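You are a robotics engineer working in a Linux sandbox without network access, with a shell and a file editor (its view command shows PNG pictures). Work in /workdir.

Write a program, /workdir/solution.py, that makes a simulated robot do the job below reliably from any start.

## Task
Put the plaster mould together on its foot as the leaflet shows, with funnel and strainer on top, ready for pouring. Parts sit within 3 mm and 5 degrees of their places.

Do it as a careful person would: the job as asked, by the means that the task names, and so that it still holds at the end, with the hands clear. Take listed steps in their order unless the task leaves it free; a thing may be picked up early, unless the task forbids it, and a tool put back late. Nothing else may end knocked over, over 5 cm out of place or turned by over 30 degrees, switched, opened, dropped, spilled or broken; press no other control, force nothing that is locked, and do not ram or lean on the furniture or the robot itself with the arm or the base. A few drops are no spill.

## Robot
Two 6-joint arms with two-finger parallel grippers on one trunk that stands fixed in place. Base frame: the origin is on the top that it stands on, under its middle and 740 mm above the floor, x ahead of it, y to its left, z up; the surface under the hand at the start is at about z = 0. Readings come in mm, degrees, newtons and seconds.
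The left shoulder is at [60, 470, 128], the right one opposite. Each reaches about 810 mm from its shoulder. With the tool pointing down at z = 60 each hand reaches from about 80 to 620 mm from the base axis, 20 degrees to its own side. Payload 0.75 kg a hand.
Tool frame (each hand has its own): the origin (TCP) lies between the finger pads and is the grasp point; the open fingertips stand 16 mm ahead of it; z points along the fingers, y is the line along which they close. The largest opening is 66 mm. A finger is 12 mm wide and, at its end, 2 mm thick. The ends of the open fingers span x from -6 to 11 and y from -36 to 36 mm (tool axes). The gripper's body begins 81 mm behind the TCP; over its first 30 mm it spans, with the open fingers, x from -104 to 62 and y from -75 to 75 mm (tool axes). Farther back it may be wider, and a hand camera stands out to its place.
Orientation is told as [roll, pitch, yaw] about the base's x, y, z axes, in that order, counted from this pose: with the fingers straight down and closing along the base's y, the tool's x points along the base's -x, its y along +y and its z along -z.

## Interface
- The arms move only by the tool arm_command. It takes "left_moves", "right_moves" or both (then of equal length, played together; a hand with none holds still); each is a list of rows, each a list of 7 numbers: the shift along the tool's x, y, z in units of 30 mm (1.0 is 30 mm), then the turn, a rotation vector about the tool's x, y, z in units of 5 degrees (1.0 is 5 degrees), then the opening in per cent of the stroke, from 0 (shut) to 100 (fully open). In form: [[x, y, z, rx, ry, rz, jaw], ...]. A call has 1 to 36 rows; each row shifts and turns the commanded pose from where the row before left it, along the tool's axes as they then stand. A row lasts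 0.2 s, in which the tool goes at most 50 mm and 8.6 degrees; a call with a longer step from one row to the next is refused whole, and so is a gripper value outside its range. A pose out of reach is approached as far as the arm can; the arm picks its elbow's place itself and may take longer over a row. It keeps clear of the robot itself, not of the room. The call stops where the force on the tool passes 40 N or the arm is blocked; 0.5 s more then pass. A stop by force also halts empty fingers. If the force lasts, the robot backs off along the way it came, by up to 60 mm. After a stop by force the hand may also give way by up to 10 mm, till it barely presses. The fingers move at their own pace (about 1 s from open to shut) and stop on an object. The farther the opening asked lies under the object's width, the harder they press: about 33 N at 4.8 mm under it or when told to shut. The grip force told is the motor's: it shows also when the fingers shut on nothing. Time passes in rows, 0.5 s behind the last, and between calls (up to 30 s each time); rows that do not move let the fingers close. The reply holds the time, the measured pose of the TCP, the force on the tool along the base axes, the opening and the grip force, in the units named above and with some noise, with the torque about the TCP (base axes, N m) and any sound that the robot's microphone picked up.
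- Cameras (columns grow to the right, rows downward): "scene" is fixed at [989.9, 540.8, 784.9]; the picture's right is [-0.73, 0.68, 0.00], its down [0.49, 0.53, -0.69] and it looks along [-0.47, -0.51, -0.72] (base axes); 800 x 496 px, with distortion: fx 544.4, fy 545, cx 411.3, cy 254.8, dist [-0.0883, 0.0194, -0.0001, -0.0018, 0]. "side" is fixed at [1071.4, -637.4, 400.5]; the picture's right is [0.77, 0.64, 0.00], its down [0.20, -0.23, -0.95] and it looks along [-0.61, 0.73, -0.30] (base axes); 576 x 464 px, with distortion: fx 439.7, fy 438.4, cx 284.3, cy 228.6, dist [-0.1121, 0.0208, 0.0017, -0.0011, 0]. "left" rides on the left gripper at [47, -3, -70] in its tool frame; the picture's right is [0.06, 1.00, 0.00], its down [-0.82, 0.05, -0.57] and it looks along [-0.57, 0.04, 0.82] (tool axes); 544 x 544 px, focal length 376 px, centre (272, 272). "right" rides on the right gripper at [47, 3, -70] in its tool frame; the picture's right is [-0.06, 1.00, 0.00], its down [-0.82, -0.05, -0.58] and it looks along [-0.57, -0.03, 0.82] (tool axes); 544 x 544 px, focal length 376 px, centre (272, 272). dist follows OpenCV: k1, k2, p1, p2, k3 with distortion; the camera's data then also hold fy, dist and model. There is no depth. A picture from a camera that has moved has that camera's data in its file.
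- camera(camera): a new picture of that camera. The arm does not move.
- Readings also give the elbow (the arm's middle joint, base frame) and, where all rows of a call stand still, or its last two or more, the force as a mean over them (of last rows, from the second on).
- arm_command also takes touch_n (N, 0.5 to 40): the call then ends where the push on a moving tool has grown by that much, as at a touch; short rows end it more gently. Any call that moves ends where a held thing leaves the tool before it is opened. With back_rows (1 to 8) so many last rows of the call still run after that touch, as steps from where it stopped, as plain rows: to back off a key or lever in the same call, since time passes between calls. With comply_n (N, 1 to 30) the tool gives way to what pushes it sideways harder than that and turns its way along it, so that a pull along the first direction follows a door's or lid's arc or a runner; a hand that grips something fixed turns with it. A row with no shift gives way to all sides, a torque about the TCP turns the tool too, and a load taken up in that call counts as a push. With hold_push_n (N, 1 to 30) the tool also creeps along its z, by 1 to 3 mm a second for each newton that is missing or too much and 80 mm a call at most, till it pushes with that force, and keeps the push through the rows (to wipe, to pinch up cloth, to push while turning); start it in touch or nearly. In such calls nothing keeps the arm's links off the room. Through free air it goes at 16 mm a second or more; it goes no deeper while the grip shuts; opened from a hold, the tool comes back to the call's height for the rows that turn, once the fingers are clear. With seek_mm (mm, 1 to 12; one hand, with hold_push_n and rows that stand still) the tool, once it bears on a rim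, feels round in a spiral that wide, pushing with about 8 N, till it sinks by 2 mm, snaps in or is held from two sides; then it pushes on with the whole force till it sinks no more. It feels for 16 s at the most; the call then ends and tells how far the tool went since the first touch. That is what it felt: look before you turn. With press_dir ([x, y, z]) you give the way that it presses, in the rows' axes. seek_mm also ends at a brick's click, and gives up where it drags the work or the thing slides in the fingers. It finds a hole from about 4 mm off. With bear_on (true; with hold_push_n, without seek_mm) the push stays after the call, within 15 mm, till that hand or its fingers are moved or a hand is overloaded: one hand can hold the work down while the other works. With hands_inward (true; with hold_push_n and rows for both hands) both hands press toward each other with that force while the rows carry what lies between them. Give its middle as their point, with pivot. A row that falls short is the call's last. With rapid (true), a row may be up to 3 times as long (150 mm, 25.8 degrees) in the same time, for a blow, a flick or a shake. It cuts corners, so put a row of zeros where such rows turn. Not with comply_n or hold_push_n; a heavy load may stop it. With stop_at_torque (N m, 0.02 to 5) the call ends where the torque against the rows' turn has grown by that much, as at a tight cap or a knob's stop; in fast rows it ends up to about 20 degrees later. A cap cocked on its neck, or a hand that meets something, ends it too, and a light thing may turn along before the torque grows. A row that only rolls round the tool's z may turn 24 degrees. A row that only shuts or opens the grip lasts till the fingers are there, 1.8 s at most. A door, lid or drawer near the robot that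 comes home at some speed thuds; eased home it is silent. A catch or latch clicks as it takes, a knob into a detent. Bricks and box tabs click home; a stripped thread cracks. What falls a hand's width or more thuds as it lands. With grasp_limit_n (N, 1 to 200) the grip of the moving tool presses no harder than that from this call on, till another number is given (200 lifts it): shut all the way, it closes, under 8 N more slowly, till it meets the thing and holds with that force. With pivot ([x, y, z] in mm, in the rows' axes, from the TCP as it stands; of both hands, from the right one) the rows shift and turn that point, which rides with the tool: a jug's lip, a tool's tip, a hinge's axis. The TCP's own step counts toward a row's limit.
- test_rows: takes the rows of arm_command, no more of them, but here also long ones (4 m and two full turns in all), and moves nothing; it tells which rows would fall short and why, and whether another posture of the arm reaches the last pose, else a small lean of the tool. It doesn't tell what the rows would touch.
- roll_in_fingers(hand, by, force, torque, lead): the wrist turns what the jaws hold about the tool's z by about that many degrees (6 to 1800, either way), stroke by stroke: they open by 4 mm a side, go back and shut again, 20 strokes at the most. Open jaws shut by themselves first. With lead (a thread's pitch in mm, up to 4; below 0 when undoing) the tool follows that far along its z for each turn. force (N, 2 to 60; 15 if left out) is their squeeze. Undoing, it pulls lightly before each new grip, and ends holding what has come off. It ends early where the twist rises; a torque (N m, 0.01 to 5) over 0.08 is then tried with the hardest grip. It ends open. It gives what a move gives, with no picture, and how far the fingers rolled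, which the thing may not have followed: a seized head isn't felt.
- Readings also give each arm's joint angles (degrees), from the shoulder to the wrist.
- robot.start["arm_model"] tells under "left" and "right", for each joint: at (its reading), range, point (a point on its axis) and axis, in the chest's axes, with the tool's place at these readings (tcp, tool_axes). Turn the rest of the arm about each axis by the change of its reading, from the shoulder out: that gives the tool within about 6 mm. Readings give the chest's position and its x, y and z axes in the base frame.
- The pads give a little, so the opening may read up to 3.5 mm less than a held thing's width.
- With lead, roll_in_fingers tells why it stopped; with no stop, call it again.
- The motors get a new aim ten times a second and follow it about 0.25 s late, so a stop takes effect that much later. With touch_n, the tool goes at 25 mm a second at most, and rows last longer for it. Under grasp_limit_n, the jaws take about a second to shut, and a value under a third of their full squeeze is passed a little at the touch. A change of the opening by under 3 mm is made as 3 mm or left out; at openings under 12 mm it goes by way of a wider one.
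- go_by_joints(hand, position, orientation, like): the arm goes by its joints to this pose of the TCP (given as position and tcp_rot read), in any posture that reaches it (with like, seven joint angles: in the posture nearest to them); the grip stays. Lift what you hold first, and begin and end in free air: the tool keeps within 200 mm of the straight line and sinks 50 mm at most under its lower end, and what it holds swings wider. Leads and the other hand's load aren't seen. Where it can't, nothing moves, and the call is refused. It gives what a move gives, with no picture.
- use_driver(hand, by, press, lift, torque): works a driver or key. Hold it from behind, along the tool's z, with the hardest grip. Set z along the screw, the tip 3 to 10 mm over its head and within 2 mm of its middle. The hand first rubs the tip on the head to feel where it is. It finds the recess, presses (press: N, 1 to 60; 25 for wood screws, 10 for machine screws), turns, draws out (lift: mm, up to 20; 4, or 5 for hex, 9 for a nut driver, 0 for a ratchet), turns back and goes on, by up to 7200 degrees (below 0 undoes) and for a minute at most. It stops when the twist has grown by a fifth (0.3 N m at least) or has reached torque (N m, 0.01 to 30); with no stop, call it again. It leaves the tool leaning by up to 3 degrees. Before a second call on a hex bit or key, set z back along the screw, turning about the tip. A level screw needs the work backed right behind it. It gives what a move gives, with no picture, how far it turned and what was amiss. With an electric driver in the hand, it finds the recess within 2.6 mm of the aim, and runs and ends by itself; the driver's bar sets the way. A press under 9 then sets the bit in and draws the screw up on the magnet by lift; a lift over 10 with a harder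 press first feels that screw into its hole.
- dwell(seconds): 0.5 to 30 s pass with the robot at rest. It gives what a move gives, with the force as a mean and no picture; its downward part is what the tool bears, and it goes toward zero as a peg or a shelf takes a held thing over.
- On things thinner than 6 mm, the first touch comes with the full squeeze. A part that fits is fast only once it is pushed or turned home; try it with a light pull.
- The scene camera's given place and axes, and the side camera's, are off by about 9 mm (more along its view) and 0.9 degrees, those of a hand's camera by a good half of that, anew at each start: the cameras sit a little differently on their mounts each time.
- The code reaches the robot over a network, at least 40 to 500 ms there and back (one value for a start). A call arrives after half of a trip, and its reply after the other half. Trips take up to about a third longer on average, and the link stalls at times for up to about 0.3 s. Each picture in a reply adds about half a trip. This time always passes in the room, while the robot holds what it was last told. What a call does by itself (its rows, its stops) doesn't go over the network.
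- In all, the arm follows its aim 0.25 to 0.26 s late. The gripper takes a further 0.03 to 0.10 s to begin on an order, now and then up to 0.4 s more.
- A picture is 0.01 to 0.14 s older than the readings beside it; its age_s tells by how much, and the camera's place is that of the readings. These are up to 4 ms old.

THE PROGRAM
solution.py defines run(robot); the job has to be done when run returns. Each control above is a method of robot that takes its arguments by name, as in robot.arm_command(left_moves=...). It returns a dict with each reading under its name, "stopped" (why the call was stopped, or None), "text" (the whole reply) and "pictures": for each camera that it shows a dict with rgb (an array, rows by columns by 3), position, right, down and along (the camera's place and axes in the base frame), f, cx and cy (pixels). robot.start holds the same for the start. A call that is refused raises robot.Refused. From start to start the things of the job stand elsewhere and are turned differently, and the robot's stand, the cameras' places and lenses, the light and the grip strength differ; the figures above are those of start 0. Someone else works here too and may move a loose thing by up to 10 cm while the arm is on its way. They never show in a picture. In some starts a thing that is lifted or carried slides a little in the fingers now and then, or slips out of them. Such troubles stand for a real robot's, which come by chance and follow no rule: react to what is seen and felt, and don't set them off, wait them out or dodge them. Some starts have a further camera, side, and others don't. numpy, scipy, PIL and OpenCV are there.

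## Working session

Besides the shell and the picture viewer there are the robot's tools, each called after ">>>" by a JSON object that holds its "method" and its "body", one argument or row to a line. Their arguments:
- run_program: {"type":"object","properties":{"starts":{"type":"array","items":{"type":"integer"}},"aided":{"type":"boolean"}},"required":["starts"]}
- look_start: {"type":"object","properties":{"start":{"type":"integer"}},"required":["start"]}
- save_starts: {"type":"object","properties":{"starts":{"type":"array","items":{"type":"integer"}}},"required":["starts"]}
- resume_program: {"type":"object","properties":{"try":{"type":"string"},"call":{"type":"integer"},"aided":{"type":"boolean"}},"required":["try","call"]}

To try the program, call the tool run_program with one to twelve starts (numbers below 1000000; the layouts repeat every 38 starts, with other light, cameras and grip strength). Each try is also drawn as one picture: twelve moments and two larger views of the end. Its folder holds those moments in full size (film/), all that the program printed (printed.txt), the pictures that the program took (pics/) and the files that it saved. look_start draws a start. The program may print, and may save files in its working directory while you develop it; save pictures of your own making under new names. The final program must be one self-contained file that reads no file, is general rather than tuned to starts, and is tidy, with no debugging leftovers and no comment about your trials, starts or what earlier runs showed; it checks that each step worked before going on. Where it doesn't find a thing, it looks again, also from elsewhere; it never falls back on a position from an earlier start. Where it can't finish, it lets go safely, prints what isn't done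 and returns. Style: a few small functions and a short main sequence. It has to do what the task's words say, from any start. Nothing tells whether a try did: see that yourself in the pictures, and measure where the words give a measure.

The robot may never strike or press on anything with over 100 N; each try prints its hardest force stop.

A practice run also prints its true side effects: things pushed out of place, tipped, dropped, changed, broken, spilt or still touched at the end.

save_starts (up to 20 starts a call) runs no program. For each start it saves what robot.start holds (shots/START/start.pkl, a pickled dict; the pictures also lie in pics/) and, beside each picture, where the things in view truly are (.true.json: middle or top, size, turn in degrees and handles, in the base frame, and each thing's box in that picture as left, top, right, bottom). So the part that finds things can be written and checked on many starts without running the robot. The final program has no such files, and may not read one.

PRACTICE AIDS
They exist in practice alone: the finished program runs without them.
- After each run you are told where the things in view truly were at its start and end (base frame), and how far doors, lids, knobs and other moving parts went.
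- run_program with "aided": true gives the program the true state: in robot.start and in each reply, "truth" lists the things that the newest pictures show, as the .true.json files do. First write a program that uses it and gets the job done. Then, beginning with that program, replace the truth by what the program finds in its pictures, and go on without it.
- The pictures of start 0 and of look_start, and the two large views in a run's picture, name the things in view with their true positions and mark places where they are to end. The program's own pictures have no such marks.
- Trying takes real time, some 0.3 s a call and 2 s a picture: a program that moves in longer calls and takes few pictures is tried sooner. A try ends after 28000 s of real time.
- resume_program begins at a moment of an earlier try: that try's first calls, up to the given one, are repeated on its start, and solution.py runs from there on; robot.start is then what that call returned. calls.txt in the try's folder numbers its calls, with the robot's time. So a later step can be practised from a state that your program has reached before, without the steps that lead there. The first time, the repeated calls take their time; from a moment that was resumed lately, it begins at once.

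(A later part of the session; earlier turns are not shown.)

>>> {"method": "run_program", "body": {
  "starts": [212,213,214,215,216,217,218,219,220,221],
  "aided": true
}}

```text
start 212: the program ran to its end; ended at 1147 s after 289 calls; force stops 0; side effects: none; picture: runs/032_start212/film.png
truly, at the start (base frame, mm): mould foot middle [470.0, -10.0, 15.0], turned 90.0 degrees; mould wall middle [520.0, -416.0, 55.0], turned 176.0 degrees; mould wall middle [500.0, -255.0, 55.0], turned -170.0 degrees; mould wall middle [397.0, -353.0, 55.0], turned 50.0 degrees; mould hoop middle [590.0, 245.0, 19.0], turned 100.0 degrees; pouring collar middle [510.0, 350.0, 25.0], turned 90.0 degrees; slip funnel middle [460.0, 225.0, 42.0], turned 180.0 degrees; slip strainer middle [354.0, 397.0, 21.0], turned 52.0 degrees; mould leaflet middle [183.0, -4.0, 133.0], turned 88.0 degrees; mould fittings board middle [495.0, 280.0, 5.0], turned 90.0 degrees; mould wall board middle [498.0, -306.0, 5.0], turned 90.0 degrees
truly, at the end (base frame, mm): mould foot middle [470.0, -10.0, 15.0], turned 90.0 degrees; mould wall middle [520.0, -416.0, 55.0], turned 176.0 degrees; mould wall middle [546.0, -76.0, 24.0], turned -43.0 degrees; mould wall middle [397.0, -353.0, 55.0], turned 50.0 degrees; mould hoop middle [590.0, 245.0, 19.0], turned 100.0 degrees; pouring collar middle [510.0, 350.0, 25.0], turned 90.0 degrees; slip funnel middle [460.0, 225.0, 42.0], turned 180.0 degrees; slip strainer middle [354.0, 397.0, 21.0], turned 52.0 degrees; mould wall board middle [498.0, -306.0, 5.0], turned 90.0 degrees; mould fittings board middle [495.0, 280.0, 5.0], turned 90.0 degrees
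Trouble: stopped in row 30 (right hand): the held thing left the tool
Trouble: stopped in row 36 (right hand): the held thing left the tool
Trouble: injected: the held thing left the tool
Trouble: the wall is not in the fingers
Trouble: the wall is not where it was
Trouble: the wall is not where it was
Trouble: the wall is not where it was
Trouble: the wall is not where it was
Trouble: the wall is not where it was
Trouble: the wall is not where it was
Trouble: the wall is not where it was
Trouble: the wall is not where it was
Trouble: the wall is not where it was
Trouble: the wall is not where it was
Trouble: the wall is not where it was
Trouble: the wall is not where it was
Trouble: the wall is not where it was
Trouble: the wall is not where it was
Trouble: the wall is not where it was
Trouble: the wall is not where it was
Trouble: the wall is not where it was
Trouble: the wall is not where it was
Trouble: the wall is not where it was
Trouble: the wall is not where it was
Trouble: the wall is not where it was
Trouble: the wall is not where it was
Trouble: the wall is not where it was
Trouble: the wall is not where it was
Trouble: the wall is not where it was
Trouble: the wall is not where it was
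Trouble: the wall is not where it was
Not done: wall, wall, wall, hoop, collar, funnel, strainer

start 213: the program ran to its end; ended at 911 s after 313 calls; force stops 0; side effects: none; picture: runs/032_start213/film.png
truly, at the start (base frame, mm): mould foot middle [470.0, -10.0, 15.0], turned 90.0 degrees; mould wall middle [548.0, -410.0, 55.0], turned -137.0 degrees; mould wall middle [497.0, -249.0, 55.0], turned -170.0 degrees; mould wall middle [394.0, -347.0, 55.0], turned 50.0 degrees; mould hoop middle [635.0, 313.0, 19.0], turned 4.0 degrees; pouring collar middle [510.0, 350.0, 25.0], turned 90.0 degrees; slip funnel middle [460.0, 225.0, 42.0], turned 180.0 degrees; slip strainer middle [336.0, 377.0, 21.0], turned -158.0 degrees; mould leaflet middle [184.0, -5.0, 133.0], turned 91.0 degrees; mould fittings board middle [495.0, 280.0, 5.0], turned 90.0 degrees; mould wall board middle [495.0, -300.0, 5.0], turned 90.0 degrees
truly, at the end (base frame, mm): mould foot middle [470.0, -10.0, 15.0], turned 90.0 degrees; mould wall middle [500.0, -8.0, 65.0], turned -60.0 degrees; mould wall middle [455.0, 14.0, 65.0], turned 61.0 degrees; mould wall middle [458.0, -35.0, 65.0], turned -179.0 degrees; mould hoop middle [471.0, -9.0, 95.0], turned -90.0 degrees; pouring collar middle [471.0, -9.0, 119.0], turned 88.0 degrees; slip funnel middle [470.0, -10.0, 146.0], turned 91.0 degrees; slip strainer middle [471.0, 16.0, 178.0], turned 90.0 degrees; mould wall board middle [495.0, -300.0, 5.0], turned 90.0 degrees; mould fittings board middle [495.0, 280.0, 5.0], turned 90.0 degrees
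Trouble: injected: the held thing left the tool
Trouble: no collar is to be found
Trouble: the left arm falls short
Trouble: no clear way for the left arm
The mould is ready for pouring.

start 214: the program ran to its end; ended at 848 s after 362 calls; force stops 0; side effects: none; picture: runs/032_start214/film.png
truly, at the start (base frame, mm): mould foot middle [470.0, 40.0, 15.0], turned 90.0 degrees; mould wall middle [523.0, -327.0, 55.0], turned 14.0 degrees; mould wall middle [497.0, -199.0, 55.0], turned -170.0 degrees; mould wall middle [394.0, -297.0, 55.0], turned 50.0 degrees; mould hoop middle [590.0, 295.0, 19.0], turned 100.0 degrees; pouring collar middle [510.0, 400.0, 25.0], turned 90.0 degrees; slip funnel middle [460.0, 275.0, 42.0], turned 180.0 degrees; slip strainer middle [346.0, 451.0, 20.0], turned -116.0 degrees; mould leaflet middle [181.0, 56.0, 133.0], turned 89.0 degrees; mould wall board middle [495.0, -250.0, 5.0], turned 90.0 degrees; mould fittings board middle [495.0, 330.0, 5.0], turned 90.0 degrees
truly, at the end (base frame, mm): mould foot middle [470.0, 40.0, 15.0], turned 90.0 degrees; mould wall middle [499.0, 41.0, 65.0], turned -59.0 degrees; mould wall middle [455.0, 64.0, 65.0], turned 60.0 degrees; mould wall middle [457.0, 13.0, 65.0], turned -180.0 degrees; mould hoop middle [471.0, 40.0, 95.0], turned 90.0 degrees; pouring collar middle [471.0, 41.0, 119.0], turned 90.0 degrees; slip funnel middle [470.0, 40.0, 146.0], turned 32.0 degrees; slip strainer middle [470.0, 65.0, 178.0], turned 90.0 degrees; mould fittings board middle [495.0, 330.0, 5.0], turned 90.0 degrees; mould wall board middle [495.0, -250.0, 5.0], turned 90.0 degrees
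Trouble: injected: the held thing left the tool
Trouble: injected: the held thing left the tool
Trouble: not in place: strainer
The mould is ready for pouring.

start 215: the program ran to its end; ended at 1690 s after 571 calls; force stops 0; side effects: none; picture: runs/032_start215/film.png
truly, at the start (base frame, mm): mould foot middle [470.0, -60.0, 15.0], turned 90.0 degrees; mould wall middle [591.0, -402.0, 55.0], turned 105.0 degrees; mould wall middle [497.0, -299.0, 55.0], turned -170.0 degrees; mould wall middle [394.0, -397.0, 55.0], turned 50.0 degrees; mould hoop middle [590.0, 195.0, 19.0], turned 100.0 degrees; pouring collar middle [510.0, 300.0, 25.0], turned 90.0 degrees; slip funnel middle [460.0, 175.0, 42.0], turned -180.0 degrees; slip strainer middle [395.0, 364.0, 17.0], turned 108.0 degrees; mould leaflet middle [169.0, -41.0, 133.0], turned 89.0 degrees; mould fittings board middle [495.0, 230.0, 5.0], turned 90.0 degrees; mould wall board middle [495.0, -350.0, 5.0], turned 90.0 degrees
truly, at the end (base frame, mm): mould foot middle [470.0, -60.0, 15.0], turned 90.0 degrees; mould wall middle [500.0, -59.0, 65.0], turned -61.0 degrees; mould wall middle [456.0, -37.0, 65.0], turned 59.0 degrees; mould wall middle [458.0, -86.0, 65.0], turned 179.0 degrees; mould hoop middle [471.0, -60.0, 95.0], turned 91.0 degrees; pouring collar middle [472.0, -60.0, 119.0], turned 50.0 degrees; slip funnel middle [472.0, -61.0, 146.0], turned -8.0 degrees; slip strainer middle [395.0, 364.0, 17.0], turned 108.0 degrees; mould wall board middle [495.0, -350.0, 5.0], turned 90.0 degrees; mould fittings board middle [495.0, 230.0, 5.0], turned 90.0 degrees
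Trouble: injected: the held thing left the tool
Trouble: injected: the held thing left the tool
Trouble: the funnel is not in the fingers
Trouble: the funnel is not in the fingers
Trouble: no funnel is to be found
Trouble: the funnel is not where it was
Trouble: the funnel is not where it was
Trouble: the funnel is not where it was
Trouble: the funnel is not where it was
Trouble: the funnel is not where it was
Trouble: the funnel is not where it was
Trouble: the funnel is not where it was
Trouble: the funnel is not where it was
Trouble: the funnel is not where it was
Trouble: the funnel is not where it was
Trouble: the funnel is not where it was
Trouble: the funnel is not where it was
Trouble: the funnel is not where it was
Trouble: the funnel is not where it was
Trouble: the funnel is not where it was
Trouble: the funnel is not where it was
Trouble: the funnel is not where it was
Trouble: the funnel is not where it was
Trouble: the funnel is not where it was
Trouble: the funnel is not where it was
Trouble: the funnel is not where it was
Trouble: the funnel is not in the fingers
Trouble: the funnel is not where it was
Trouble: the funnel is not where it was
Trouble: the funnel is not in the fingers
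Not done: funnel, strainer

start 216: the program ran to its end; ended at 983 s after 375 calls; force stops 0; side effects: none; picture: runs/032_start216/film.png
truly, at the start (base frame, mm): mould foot middle [470.0, 90.0, 15.0], turned 90.0 degrees; mould wall middle [569.0, -300.0, 55.0], turned -94.0 degrees; mould wall middle [497.0, -149.0, 55.0], turned -170.0 degrees; mould wall middle [394.0, -247.0, 55.0], turned 50.0 degrees; mould hoop middle [590.0, 345.0, 19.0], turned 100.0 degrees; pouring collar middle [510.0, 450.0, 25.0], turned 90.0 degrees; slip funnel middle [460.0, 325.0, 42.0], turned 180.0 degrees; slip strainer middle [301.0, 432.0, 13.0], turned -86.0 degrees; mould leaflet middle [160.0, 112.0, 133.0], turned 89.0 degrees; mould wall board middle [495.0, -200.0, 5.0], turned 90.0 degrees; mould fittings board middle [495.0, 380.0, 5.0], turned 90.0 degrees
truly, at the end (base frame, mm): mould foot middle [470.0, 90.0, 15.0], turned 90.0 degrees; mould wall middle [419.0, -9.0, 23.0], turned -94.0 degrees; mould wall middle [329.0, 53.0, 20.0], turned 8.0 degrees; mould wall middle [455.0, 115.0, 65.0], turned 60.0 degrees; mould hoop middle [590.0, 345.0, 19.0], turned 100.0 degrees; pouring collar middle [510.0, 450.0, 25.0], turned 90.0 degrees; slip funnel middle [460.0, 325.0, 42.0], turned 180.0 degrees; slip strainer middle [301.0, 432.0, 13.0], turned -86.0 degrees; mould leaflet middle [160.0, 112.0, 133.0], turned 89.0 degrees; mould wall board middle [495.0, -200.0, 5.0], turned 90.0 degrees; mould fittings board middle [495.0, 380.0, 5.0], turned 90.0 degrees
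Trouble: injected: the held thing left the tool
Trouble: stopped in row 23 (left hand): the held thing left the tool
Trouble: stopped in row 7 (left hand): the held thing left the tool
Trouble: row 1 steps farther than a row can; nothing moved
Trouble: row 1 steps farther than a row can; nothing moved
Trouble: row 1 steps farther than a row can; nothing moved
Trouble: row 1 steps farther than a row can; nothing moved
Trouble: row 1 steps farther than a row can; nothing moved
Trouble: row 1 steps farther than a row can; nothing moved
Trouble: row 1 steps farther than a row can; nothing moved
Trouble: row 1 steps farther than a row can; nothing moved
Trouble: row 1 steps farther than a row can; nothing moved
Trouble: row 1 steps farther than a row can; nothing moved
Trouble: row 1 steps farther than a row can; nothing moved
Trouble: row 1 steps farther than a row can; nothing moved
Trouble: row 1 steps farther than a row can; nothing moved
Trouble: row 1 steps farther than a row can; nothing moved
Trouble: row 1 steps farther than a row can; nothing moved
Trouble: row 1 steps farther than a row can; nothing moved
Trouble: row 1 steps farther than a row can; nothing moved
Trouble: row 1 steps farther than a row can; nothing moved
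Trouble: row 1 steps farther than a row can; nothing moved
Trouble: row 1 steps farther than a row can; nothing moved
Trouble: row 1 steps farther than a row can; nothing moved
Trouble: row 1 steps farther than a row can; nothing moved
Trouble: row 1 steps farther than a row can; nothing moved
Trouble: row 1 steps farther than a row can; nothing moved
Trouble: row 1 steps farther than a row can; nothing moved
Trouble: row 1 steps farther than a row can; nothing moved
Trouble: row 1 steps farther than a row can; nothing moved
Trouble: row 1 steps farther than a row can; nothing moved
Trouble: row 1 steps farther than a row can; nothing moved
Trouble: row 1 steps farther than a row can; nothing moved
Not done: wall, wall, hoop, collar, funnel, strainer

start 217: the program ran to its end; ended at 876 s after 352 calls; force stops 0; side effects: none; picture: runs/032_start217/film.png
truly, at the start (base frame, mm): mould foot middle [470.0, -10.0, 15.0], turned 90.0 degrees; mould wall middle [563.0, -413.0, 55.0], turned -165.0 degrees; mould wall middle [497.0, -249.0, 55.0], turned -170.0 degrees; mould wall middle [394.0, -347.0, 55.0], turned 50.0 degrees; mould hoop middle [590.0, 245.0, 19.0], turned 100.0 degrees; pouring collar middle [510.0, 350.0, 25.0], turned 90.0 degrees; slip funnel middle [460.0, 225.0, 42.0], turned 180.0 degrees; slip strainer middle [342.0, 355.0, 21.0], turned 93.0 degrees; mould leaflet middle [160.0, 3.0, 133.0], turned 89.0 degrees; mould fittings board middle [495.0, 280.0, 5.0], turned 90.0 degrees; mould wall board middle [495.0, -300.0, 5.0], turned 90.0 degrees
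truly, at the end (base frame, mm): mould foot middle [471.0, -9.0, 15.0], turned 90.0 degrees; mould wall middle [499.0, -8.0, 65.0], turned -60.0 degrees; mould wall middle [456.0, 15.0, 65.0], turned 60.0 degrees; mould wall middle [458.0, -34.0, 65.0], turned 179.0 degrees; mould hoop middle [471.0, -9.0, 95.0], turned 89.0 degrees; pouring collar middle [471.0, -9.0, 119.0], turned 180.0 degrees; slip funnel middle [471.0, -9.0, 146.0], turned -59.0 degrees; slip strainer middle [471.0, 17.0, 178.0], turned 89.0 degrees; mould wall board middle [495.0, -300.0, 5.0], turned 90.0 degrees; mould fittings board middle [495.0, 280.0, 5.0], turned 90.0 degrees
Trouble: the wall cannot be brought over its seat
Trouble: injected: the held thing left the tool
Trouble: the funnel is not where it was
The mould is ready for pouring.

start 218: the program ran to its end; ended at 1083 s after 394 calls; force stops 0; side effects: none; picture: runs/032_start218/film.png
truly, at the start (base frame, mm): mould foot middle [472.0, -13.0, 15.0], turned 91.0 degrees; mould wall middle [522.0, -387.0, 55.0], turned 50.0 degrees; mould wall middle [497.0, -249.0, 55.0], turned -170.0 degrees; mould wall middle [394.0, -347.0, 55.0], turned 50.0 degrees; mould hoop middle [590.0, 245.0, 19.0], turned 100.0 degrees; pouring collar middle [510.0, 350.0, 25.0], turned 90.0 degrees; slip funnel middle [460.0, 225.0, 42.0], turned 180.0 degrees; slip strainer middle [325.0, 350.0, 19.0], turned 75.0 degrees; mould leaflet middle [172.0, -3.0, 133.0], turned 93.0 degrees; mould fittings board middle [495.0, 280.0, 5.0], turned 90.0 degrees; mould wall board middle [495.0, -300.0, 5.0], turned 90.0 degrees
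truly, at the end (base frame, mm): mould foot middle [472.0, -13.0, 15.0], turned 90.0 degrees; mould wall middle [501.0, -11.0, 65.0], turned -60.0 degrees; mould wall middle [457.0, 10.0, 65.0], turned 60.0 degrees; mould wall middle [460.0, -40.0, 65.0], turned -180.0 degrees; mould hoop middle [473.0, -13.0, 95.0], turned 90.0 degrees; pouring collar middle [473.0, -13.0, 119.0], turned 90.0 degrees; slip funnel middle [474.0, -14.0, 146.0], turned 91.0 degrees; slip strainer middle [473.0, 12.0, 178.0], turned 90.0 degrees; mould wall board middle [495.0, -300.0, 5.0], turned 90.0 degrees; mould fittings board middle [495.0, 280.0, 5.0], turned 90.0 degrees
Trouble: injected: the held thing left the tool
Trouble: no clear way for the left arm
Trouble: no clear way for the left arm
Trouble: the wall is not where it was
Trouble: stopped in row 21 (right hand): the held thing left the tool
Trouble: no clear way for the left arm
Trouble: no clear way for the left arm
The mould is ready for pouring.

start 219: the program ran to its end; ended at 766 s after 314 calls; force stops 0; side effects: none; picture: runs/032_start219/film.png
truly, at the start (base frame, mm): mould foot middle [470.0, -10.0, 15.0], turned 90.0 degrees; mould wall middle [614.0, -414.0, 55.0], turned -170.0 degrees; mould wall middle [497.0, -249.0, 55.0], turned -170.0 degrees; mould wall middle [394.0, -347.0, 55.0], turned 50.0 degrees; mould hoop middle [590.0, 245.0, 19.0], turned 100.0 degrees; pouring collar middle [510.0, 350.0, 25.0], turned 90.0 degrees; slip funnel middle [460.0, 225.0, 42.0], turned 180.0 degrees; slip strainer middle [346.0, 417.0, 17.0], turned 107.0 degrees; mould leaflet middle [190.0, -10.0, 133.0], turned 90.0 degrees; mould fittings board middle [495.0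, 280.0, 5.0], turned 90.0 degrees; mould wall board middle [495.0, -300.0, 5.0], turned 90.0 degrees
truly, at the end (base frame, mm): mould foot middle [470.0, -10.0, 15.0], turned 90.0 degrees; mould wall middle [500.0, -8.0, 65.0], turned -61.0 degrees; mould wall middle [455.0, 14.0, 65.0], turned 60.0 degrees; mould wall middle [457.0, -35.0, 65.0], turned 179.0 degrees; mould hoop middle [471.0, -10.0, 95.0], turned 91.0 degrees; pouring collar middle [471.0, -11.0, 119.0], turned 180.0 degrees; slip funnel middle [471.0, -11.0, 146.0], turned 135.0 degrees; slip strainer middle [471.0, 15.0, 178.0], turned 90.0 degrees; mould wall board middle [495.0, -300.0, 5.0], turned 90.0 degrees; mould fittings board middle [495.0, 280.0, 5.0], turned 90.0 degrees
Trouble: injected: the held thing left the tool
Trouble: injected: the held thing left the tool
Trouble: the strainer does not lie as it seemed
The mould is ready for pouring.

start 220: the program ran to its end; ended at 1350 s after 405 calls; force stops 0; side effects: vm wall2 on the floor; picture: runs/032_start220/film.png
truly, at the start (base frame, mm): mould foot middle [470.0, 40.0, 15.0], turned 90.0 degrees; mould wall middle [557.0, -359.0, 55.0], turned 19.0 degrees; mould wall middle [497.0, -199.0, 55.0], turned -170.0 degrees; mould wall middle [394.0, -297.0, 55.0], turned 50.0 degrees; mould hoop middle [590.0, 295.0, 19.0], turned 100.0 degrees; pouring collar middle [510.0, 400.0, 25.0], turned 90.0 degrees; slip funnel middle [460.0, 275.0, 42.0], turned 180.0 degrees; slip strainer middle [368.0, 436.0, 21.0], turned -70.0 degrees; mould leaflet middle [188.0, 45.0, 133.0], turned 90.0 degrees; mould wall board middle [495.0, -250.0, 5.0], turned 90.0 degrees; mould fittings board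 middle [495.0, 330.0, 5.0], turned 90.0 degrees
truly, at the end (base frame, mm): mould foot middle [490.0, 51.0, 15.0], turned 103.0 degrees; mould wall middle [475.0, 25.0, 65.0], turned 179.0 degrees; mould wall middle [473.0, 75.0, 65.0], turned 60.0 degrees; mould wall middle [1287.0, 18.0, -719.0], turned 22.0 degrees; mould hoop middle [590.0, 295.0, 19.0], turned 100.0 degrees; pouring collar middle [510.0, 400.0, 25.0], turned 90.0 degrees; slip funnel middle [460.0, 275.0, 42.0], turned 180.0 degrees; slip strainer middle [368.0, 436.0, 21.0], turned -70.0 degrees; mould fittings board middle [495.0, 330.0, 5.0], turned 90.0 degrees; mould wall board middle [496.0, -263.0, 5.0], turned 90.0 degrees
Trouble: injected: the held thing left the tool
Trouble: the wall is not where it was
Trouble: no grip takes the wall to its place
Trouble: no wall is to be found
Trouble: no wall is to be found
Not done: wall, hoop, collar, funnel, strainer

start 221: the program ran to its end; ended at 1077 s after 424 calls; force stops 0; side effects: none; picture: runs/032_start221/film.png
truly, at the start (base frame, mm): mould foot middle [470.0, -10.0, 15.0], turned 90.0 degrees; mould wall middle [567.0, -483.0, 20.0], turned 1.0 degrees; mould wall middle [497.0, -249.0, 55.0], turned -170.0 degrees; mould wall middle [394.0, -347.0, 55.0], turned 50.0 degrees; mould hoop middle [590.0, 245.0, 19.0], turned 100.0 degrees; pouring collar middle [510.0, 350.0, 25.0], turned 90.0 degrees; slip funnel middle [460.0, 225.0, 42.0], turned 180.0 degrees; slip strainer middle [314.0, 394.0, 16.0], turned 71.0 degrees; mould leaflet middle [190.0, -10.0, 133.0], turned 90.0 degrees; mould fittings board middle [495.0, 280.0, 5.0], turned 90.0 degrees; mould wall board middle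 [495.0, -300.0, 5.0], turned 90.0 degrees
truly, at the end (base frame, mm): mould foot middle [470.0, -10.0, 15.0], turned 90.0 degrees; mould wall middle [499.0, -8.0, 65.0], turned -60.0 degrees; mould wall middle [454.0, 15.0, 65.0], turned 60.0 degrees; mould wall middle [457.0, -35.0, 65.0], turned 180.0 degrees; mould hoop middle [470.0, -9.0, 95.0], turned 89.0 degrees; pouring collar middle [471.0, -9.0, 119.0], turned 90.0 degrees; slip funnel middle [471.0, -9.0, 146.0], turned 95.0 degrees; slip strainer middle [471.0, 17.0, 178.0], turned 90.0 degrees; mould fittings board middle [495.0, 280.0, 5.0], turned 90.0 degrees; mould wall board middle [495.0, -300.0, 5.0], turned 90.0 degrees
Trouble: injected: the held thing left the tool
Trouble: no clear way for the left arm
Trouble: injected: the held thing left the tool
Trouble: no funnel is to be found
The mould is ready for pouring.
```

```bash
cd /workdir; n=$(grep -n "not in the fingers" runs/032_start212/dbg.txt | head -1 | cut -d: -f1); sed -n "$((n-24)),$((n+45))p" runs/032_start212/dbg.txt | grep -v "   foot\|   funnel\|   collar\|   hoop\|   strainer\| jaw left\|tilt 0\.[0-9] 0" | sed 's/  */ /g; s/\[.foot.*//' | cut -c1-140
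```

```text
 110 jaw right 14 -> 14.0
 119 survey 12 right [-0. -0.6 0.4 0.5 0.7 1.6 1.2 0.7 -1.3] 
 119 wall [ 536.4 -118.9 49.9] yaw -125.9 tilt 90.0 0.59 est-true [ 2.7 2.5 -1. ] yaw -58.9 truetilt 90
 119 PLAN wall air right cost 9.64 grip az -59 lean 90 goal [ 470. -183.2 160. ] yaw 20.0 tilt 90.0 call 35
 140 sight 13 wall 0.84 moved [-1.7 0.6 3.3 -5.4 4. -0.4] est-true [0.9 3. 1.9] yaw -59.5 truetilt 90
 142 sight 14 wall 0.82 moved [0.3 0.1 0.4 0.1 0. 0.1] est-true [1.2 3.1 2.3] yaw -59.6 truetilt 90
 145 sight 15 wall 0.83 moved [ 0.4 -0.1 -0.2 -0.1 0.1 -0. ] est-true [1.6 3. 2.2] yaw -59.7 truetilt 90
 148 jaw right 0 -> 22.0
 151 sight 16 wall 0.80 moved [ 3.5 -4. -0. 3.4 -2.7 -2.7] est-true [2.1 3. 2.5] yaw -59.3 truetilt 90
 151 PLAN wall air right cost 7.96 grip az -59 lean 90 goal [ 470. -103.2 160. ] yaw 20.0 tilt 90.0 call 45
 151 STOPPED arm_command stopped in row 36 (right hand): the held thing left the tool; the commanded pose is now the measured one
 151 SOUND heard: thud
 162 TROUBLE stopped in row 36 (right hand): the held thing left the tool call 46
 166 INJECT drop wall [ 470.7 -104.6 162.6] yaw 18.4 tilt 88.8
 166 TROUBLE injected: the held thing left the tool call 48
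 166 PLAN wall air right cost 8.03 grip az -59 lean 90 goal [ 470. -103.2 230. ] yaw 20.0 tilt 90.0 call 48
 169 TROUBLE the wall is not in the fingers call 49
 173 jaw right 0 -> 0.0
 176 jaw right 14 -> 14.0
 184 survey 17 right [-0. -0.6 0.4 0.4 0.7 1.6 0.9 0.6 -1.4] 
 184 wall [ 508.5 -106.7 1.7] yaw -118.4 tilt 88.8 0.60 est-true [-1.6 3.7 6.7] yaw -135.4 truetilt 90
 184 PLAN wall air right cost 15.35 grip az -4 lean 149 goal [470. 76.8 160. ] yaw -20.0 tilt 90.0 call 55
 217 sight 18 wall 0.40 moved [-0. 0. 0. 0. -0. -0.] est-true [-1.6 3.7 6.7] yaw -135.4 truetilt 90
 217 TROUBLE the wall is not where it was call 60
 223 jaw right 66 -> 66.1
 246 survey 19 right [-0. -0.5 0.4 0.3 0.7 1.6 1. 1. -1.3] 
 246 wall [575.4 -47. 47.4] yaw 126.1 tilt 90.7 0.56 est-true [ 3.3 -0.4 -5.4] yaw 109.1 truetilt 90
 246 PLAN wall air right cost 12.38 grip az 55 lean 66 goal [400. 76.8 160. ] yaw 150.0 tilt 0.0 call 66
 269 sight 20 wall 0.37 moved [ 0. -0. 0. -0. -0. -0.] est-true [ 3.3 -0.4 -5.4] yaw 109.1 truetilt 90
 269 TROUBLE the wall is not where it was call 70
 274 jaw right 66 -> 66.1
 293 survey 21 right [ 0. -0.5 0.4 0.3 0.7 1.7 1. 1.2 -1.2] 
 293 wall [ 570.1 -102.2 4.2] yaw -161.0 tilt 90.8 0.61 est-true [-4.2 8.4 7.6] yaw -178.0 truetilt 90
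 293 PLAN wall shove right cost 9.51 grip az -64 lean 90 goal [653.4 -35.7 4.2] yaw -178.2 tilt 90.8 call 76
 307 sight 22 wall 0.26 moved [ 0. -0. -0. -0. 0. 0.] est-true [-4.2 8.4 7.6] yaw -178.0 truetilt 90
 307 TROUBLE the wall is not where it was call 79
 312 jaw right 66 -> 66.1
```

```bash
cd /workdir; n=$(grep -n "row 7 (left" runs/032_start216/dbg.txt | tail -1 | cut -d: -f1); sed -n "$((n-22)),$((n+16))p" runs/032_start216/dbg.txt | grep -v "   foot\|   funnel\|   collar\|   hoop\|   strainer" | sed 's/  */ /g; s/\[.foot.*//' | cut -c1-160
```

```text
 275 wall [ 549.6 -288.9 9.6] yaw -33.4 tilt 0.1 0.69 est-true [ 2.3 4.1 -0.5] yaw 0.6 truetilt 0
 275 wall [ 409.8 -278.4 10.6] yaw 110.7 tilt 0.1 0.85 est-true [1.5 1.3 0.5] yaw 0.7 truetilt 0
 275 wall [347.6 32.8 -9.4] yaw -128.9 tilt 88.9 0.85 est-true [-0.2 0.9 -0.5] yaw -18.9 truetilt 89
 275 PLAN wall table left cost 7.88 grip az 4 lean 31 goal [311.4 87.7 0. ] yaw -15.0 tilt 0.0 call 100
 296 sight 30 wall 0.88 moved [ 2.1 -2.5 1.2 -0.7 0.4 0.2] est-true [ 1.9 -1.7 0.7] yaw -29.0 truetilt 89
 302 sight 31 wall 0.89 moved [-0.1 0. 0.1 -0.1 -0. -0.1] est-true [ 1.8 -1.7 0.7] yaw -34.6 truetilt 89
 304 sight 32 wall 0.88 moved [ 0.1 -0.9 -0.2 -0. -0. 0.1] est-true [ 1.8 -1.6 0.5] yaw -37.2 truetilt 89
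 307 jaw left 0 -> 40.0
 310 sight 33 wall 0.82 moved [ 1.1 -0.2 3.9 -1.4 -0. -0.2] est-true [ 0.3 -1.8 0.6] yaw 11.9 truetilt 60
 310 PLAN wall table left cost 1.77 grip az 4 lean 31 goal [360. -9.6 0. ] yaw 90.0 tilt 0.0 call 113
 339 sight 34 wall 0.82 moved [ 0.9 -1. -0.3 -0.2 -0.4 -0. ] est-true [ 0.7 -0.3 0.2] yaw -1.0 truetilt 2
 348 jaw left 45 -> 44.7
 351 PLAN wall seat left cost 0.18 grip az 15 lean 6 goal [472.6 83.3 20. ] yaw 120.0 tilt 0.0 call 124
 353 sight 35 wall 0.80 moved [ 0.6 -0.6 3.3 -0.1 0.2 0.2] est-true [ 0.7 -0.7 0. ] yaw -0.5 truetilt 0
 355 sight 36 wall 0.77 moved [ 0.2 0.1 -0.1 0. 0.1 -0.1] est-true [ 0.9 -0.6 -0.1] yaw -0.6 truetilt 0
 359 sight 37 wall 0.79 moved [-0.1 -0.1 -0.2 0.1 -0.2 -0. ] est-true [ 0.8 -0.7 -0.3] yaw -0.6 truetilt 0
 362 jaw left 0 -> 31.5
 364 sight 38 wall 0.84 moved [ 0.4 -0.7 1.8 -0.6 -0.1 -0.7] est-true [ 1. -0.1 -0.3] yaw -1.1 truetilt 0
 364 PLAN wall seat left cost 0.00 grip az 15 lean 6 goal [472.6 83.3 20. ] yaw 120.0 tilt 0.0 call 134
 364 STOPPED arm_command stopped in row 7 (left hand): the held thing left the tool; the commanded pose is now the measured one
 367 TROUBLE stopped in row 7 (left hand): the held thing left the tool call 135
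 369 jaw left 0 -> 0.0
 371 jaw left 14 -> 14.1
 376 jaw right 44 -> 43.8
 378 jaw right 58 -> 57.9
 384 survey 39 left [-0.7 -0.3 0.1 1.2 -2.4 -2.3 -2.2 -5.9 -1. ] 
 389 survey 40 left [-0.7 -0.3 0.1 1.2 -2.4 -2.3 -2.3 -5.6 -0.9] 
 396 survey 41 left [-0.7 -0.2 0.1 1.3 -2.4 -2.4 -2.8 -5.5 -0.8] 
 404 survey 42 left [-0.7 -0.2 0.1 1.3 -2.4 -2.4 -2.8 -5.5 -0.8] 
 404 wall [ 549.6 -288.9 9.6] yaw -33.4 tilt 0.1 0.69 est-true [ 2.3 4.1 -0.5] yaw 0.6 truetilt 0
 404 wall [ 409.8 -278.4 10.6] yaw 110.7 tilt 0.1 0.85 est-true [1.5 1.3 0.5] yaw 0.7 truetilt 0
 404 PLAN wall table right cost 2.42 grip az -5 lean 12 goal [352.3 -48.6 0. ] yaw 75.0 tilt 0.0 call 149
```

```bash
cd /workdir && ls && wc -l src/*.py && cat src/40_arm.py
```

```text
b.sh
dev
mk.sh
mont.py
pics
runs
shots
show.sh
solution.py
src
start0
sum.sh
truth.py
v
   87 src/10_math.py
  142 src/20_shapes.py
  254 src/30_vision.py
  189 src/35_find.py
  164 src/40_arm.py
  187 src/50_room.py
  239 src/55_grips.py
  176 src/60_look.py
  153 src/70_skills.py
  209 src/90_main.py
 1800 total
# ---------------------------------------------------------------- the arms

UPPER_ARM, FOREARM, HAND_LENGTH = 305.94, 300.0, 199.8
ELBOW_BEND = np.array([0, 11.31, -11.31, 0, 0, 0])
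JOINT_RANGE = np.array([[-100, -75, 36, -165, 12, -168], [100, 66, 160, 165, 121, 168]])
FRICTION_LEAD = np.array([[-0.12, -1.3, -0.25, -0.2, -0.4, -0.05], [0.15, 0.35, 0.35, 0.05, -0.1, 0.1]])
MOST_TRIM, MOST_SAG = np.array([[0.5, 2.2, 3.0, 1.0, 1.8, 1.0], [0.7, 2.4, 2.0, 1.6, 1.6, 1.6]])
ARM_DOUBT = doubt(0.8, 0.8, 0.8, 3, 3, 2, 8, 8, 4)
MOUNT_DOUBT = doubt(1.2, 1.2, 1.2, 0.3, 0.3, 0.3)
CAMERA_MOUNTS = {"left": make_pose(rotation((-28.09, -26.45, 83.63)), (47.22, -2.81, -69.89)),
                 "right": make_pose(rotation((-26.89, -28.54, 90.22)), (47.47, 2.78, -69.43))}
FULL_OPENING = 66.0
AS_READ = np.zeros(9)


class Trouble(Exception):
    """A step did not work."""


def euler(order, angles):
    turns = Rotation.from_euler(order, angles.reshape(-1, len(order)), degrees=True)
    return turns.as_matrix().reshape(*angles.shape[:-1], 3, 3)


def spread(start, end, count):
    """So many poses along the straight way from start to end, slow at both ends."""
    step = step_between(start, end, start[:3, 3])
    return np.array([nudged(start, share * step, start[:3, 3]) for share in eased(count)])


def eased(count):
    return np.sin(np.linspace(0, np.pi / 2, count + 1)[1:]) ** 2


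class Hand:
    """One arm with its gripper and camera. Poses are true ones: the readings, corrected by the
    arm's error (six joint offsets and a shift of its base), which is learnt from the pictures."""

    def __init__(self, robot, side):
        self.robot, self.side, self.reading = robot, side, robot.start
        self.shoulder = np.add(robot.start["arm_model"][side]["point"][1], robot.start["chest position"])
        self.aim, self.error, self.doubt = self.read_pose, AS_READ, ARM_DOUBT
        self.sag, self.trim = np.zeros(6), np.zeros(6)
        self.opening, self.load, self.grip, self.grasp = FULL_OPENING, None, None, None
        self.last_view, self.other = View(robot.start["pictures"][side]), None
        self.mount = fit_mount(self.last_view, CAMERA_MOUNTS[side], self.width)[0]

    @property
    def width(self):
        return self.reading[self.side + "_width"]

    @property
    def read_pose(self):
        axes = euler("xyz", np.array(self.reading[self.side + "_tcp_rot"])) * [-1, 1, -1]
        return make_pose(axes, self.reading[self.side + "_position"])

    @property
    def posture(self):
        return self.joints(self.read_pose, AS_READ)

    @property
    def pose(self):
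        return self.links(self.posture)[1]

    def joints(self, poses, error=None):
        """The joint readings for tool poses; those of a stretched arm where they are out of reach."""
        error = self.error if error is None else error
        x, y, z = np.moveaxis(poses[..., :3, 3] - HAND_LENGTH * poses[..., :3, 2] - self.shoulder - error[6:], -1, 0)
        swivel, slant = np.arctan2(y, x), np.arctan2(np.hypot(x, y), z)
        reach = np.sqrt(x * x + y * y + z * z).clip(10, UPPER_ARM + FOREARM - 5.5)
        upper = slant - np.arccos((UPPER_ARM ** 2 + reach ** 2 - FOREARM ** 2) / (2 * UPPER_ARM * reach))
        fore = slant + np.arccos((FOREARM ** 2 + reach ** 2 - UPPER_ARM ** 2) / (2 * FOREARM * reach))
        x, y, z = np.moveaxis(poses[..., :3, :3], (-2, -1), (0, 1))
        x, y = x * np.cos(swivel) + y * np.sin(swivel), y * np.cos(swivel) - x * np.sin(swivel)
        x, z = x * np.cos(fore) - z * np.sin(fore), z * np.cos(fore) + x * np.sin(fore)
        wrist = np.arctan2(y[2], x[2]), np.arccos(z[2].clip(-1, 1)), np.arctan2(z[1], -z[0])
        return np.degrees(np.stack([swivel, upper, fore - upper, *wrist], -1)) - ELBOW_BEND - error[:6]

    def links(self, joints, error=None):
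        """The elbow's places and the tool's poses for joint readings."""
        error = self.error if error is None else error
        joints = joints + error[:6] + ELBOW_BEND
        upper = euler("ZY", joints[..., :2])
        fore, elbow = upper @ euler("Y", joints[..., 2:3]), self.shoulder + error[6:] + UPPER_ARM * upper[..., 2]
        poses = np.zeros((*joints.shape[:-1], 4, 4)) + np.eye(4)
        poses[..., :3, :3] = fore @ euler("ZYZ", joints[..., 3:])
        poses[..., :3, 3] = elbow + FOREARM * fore[..., 2] + HAND_LENGTH * poses[..., :3, 2]
        return elbow, poses

    def send(self, aims):
        """Commands these poses, one a row."""
        steps = inv(np.array([self.aim, *aims[:-1]])) @ aims
        jaw = 100 * min(self.opening, FULL_OPENING) / FULL_OPENING
        rows = [[*(step[:3, 3] / 30).tolist(), *(rotation_vector(step) / 5).tolist(), float(jaw)] for step in steps]
        for first in range(0, len(rows), 36):
            self.reading = self.robot.arm_command(**{self.side + "_moves": rows[first:first + 36]})
            self.aim = self.read_pose if self.reading["stopped"] else aims[first:first + 36][-1]
            if self.load:
                self.load.pose = self.pose @ inv(self.grasp)
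            if self.reading["stopped"]:
                raise Trouble(self.reading["stopped"].split(";")[0])

    def follow(self, path, free=True):
        """Goes through these postures, each command leading by what friction would hold back.
        What a move in free air falls short by is trimmed out of the next one."""
        side, aims = np.full(6, 0.5), []
        for before, joints in zip([self.posture, *path], path):
            side = np.clip(side + (joints - before) / 0.2, 0, 1)
            aims.append(joints + self.sag + self.trim + FRICTION_LEAD[0] * (1 - side) + FRICTION_LEAD[1] * side)
        self.send(self.links(np.array(aims), AS_READ)[1])
        if free and norm((self.links(path[-1])[1] - self.pose)[:3, 3]) > 35:
            self.aim = self.read_pose
            raise Trouble(f"the {self.side} arm falls short")
        self.trim = np.clip(self.trim + 0.4 * free * (path[-1] - self.posture).clip(-1, 1), -MOST_TRIM, MOST_TRIM)

    def swing(self, corners):
        """Goes by its joints through these postures. At the end, in free air, the trim tells how the arm sags."""
        path = [self.posture]
        for corner in corners:
            poses = self.links(np.linspace(path[-1], corner, 11))[1]
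            steps = np.array([step_between(a, b, a[:3, 3]) for a, b in zip(poses, poses[1:])])
            count = int(10 * max(norm(steps[:, :3], axis=1).max() / 20, norm(steps[:, 3:], axis=1).max() / 4.5)) + 3
            path += list(path[-1] + (corner - path[-1]) * eased(count)[:, None])
        self.follow(np.array(path[1:]))
        self.sag = np.clip(self.sag + self.trim + 0.25 * (path[-1] - self.posture).clip(-2, 2), -MOST_SAG, MOST_SAG)
        self.trim = np.zeros(6)

    def slide(self, goal, pace=10.0, free=True):
        """Goes straight to the goal, by about pace mm a row."""
        step = step_between(self.pose, goal, self.pose[:3, 3])
        count = int(max(norm(step[:3]) / pace, norm(step[3:]) / 3)) + 3
        self.follow(self.joints(spread(self.pose, goal, count)), free)

    def settle(self, goal, within=1.4):
        """Goes to a goal in free air, and again if it fell short."""
        for _ in range(3):
            self.slide(goal)
            if norm((goal - self.pose)[:3, 3] * [1, 1, 0.45]) < within:
                break

    def set_opening(self, opening):
        self.opening = opening
        self.send(np.array([self.aim] * 7))

    def view(self):
        """A new picture, with the place of its camera as far as the arm's error is known."""
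        view = View(self.robot.camera(camera=self.side)["pictures"][self.side])
        posture = self.joints(view.pose @ inv(CAMERA_MOUNTS[self.side]), AS_READ)
        view.pose = view.expected = self.links(posture)[1] @ self.mount
        variants = [self.links(posture, self.error + step)[1] @ self.mount for step in np.eye(9) / 10]
        view.slope = 10 * np.array([step_between(view.pose, variant, view.pivot) for variant in variants]).T
        view.doubt = view.slope @ self.doubt @ view.slope.T + MOUNT_DOUBT
        view.blockers = [Thing(Gripper(self.width, 1.5), inv(self.mount)),
                         Thing(Gripper(self.other.width, 3), inv(view.pose) @ self.other.pose)]
        self.last_view = view
        return view

    def learn(self, view):
        """Corrects the arm's error by a view that was fitted to things of known pose."""
        gain = self.doubt @ view.slope.T @ inv(view.doubt)
        self.error = self.error + gain @ step_between(view.expected, view.pose, view.expected[:3, 3])
        self.doubt = self.doubt - gain @ (view.doubt - view.doubt_left[:6, :6]) @ gain.T + 0.004 * ARM_DOUBT
```

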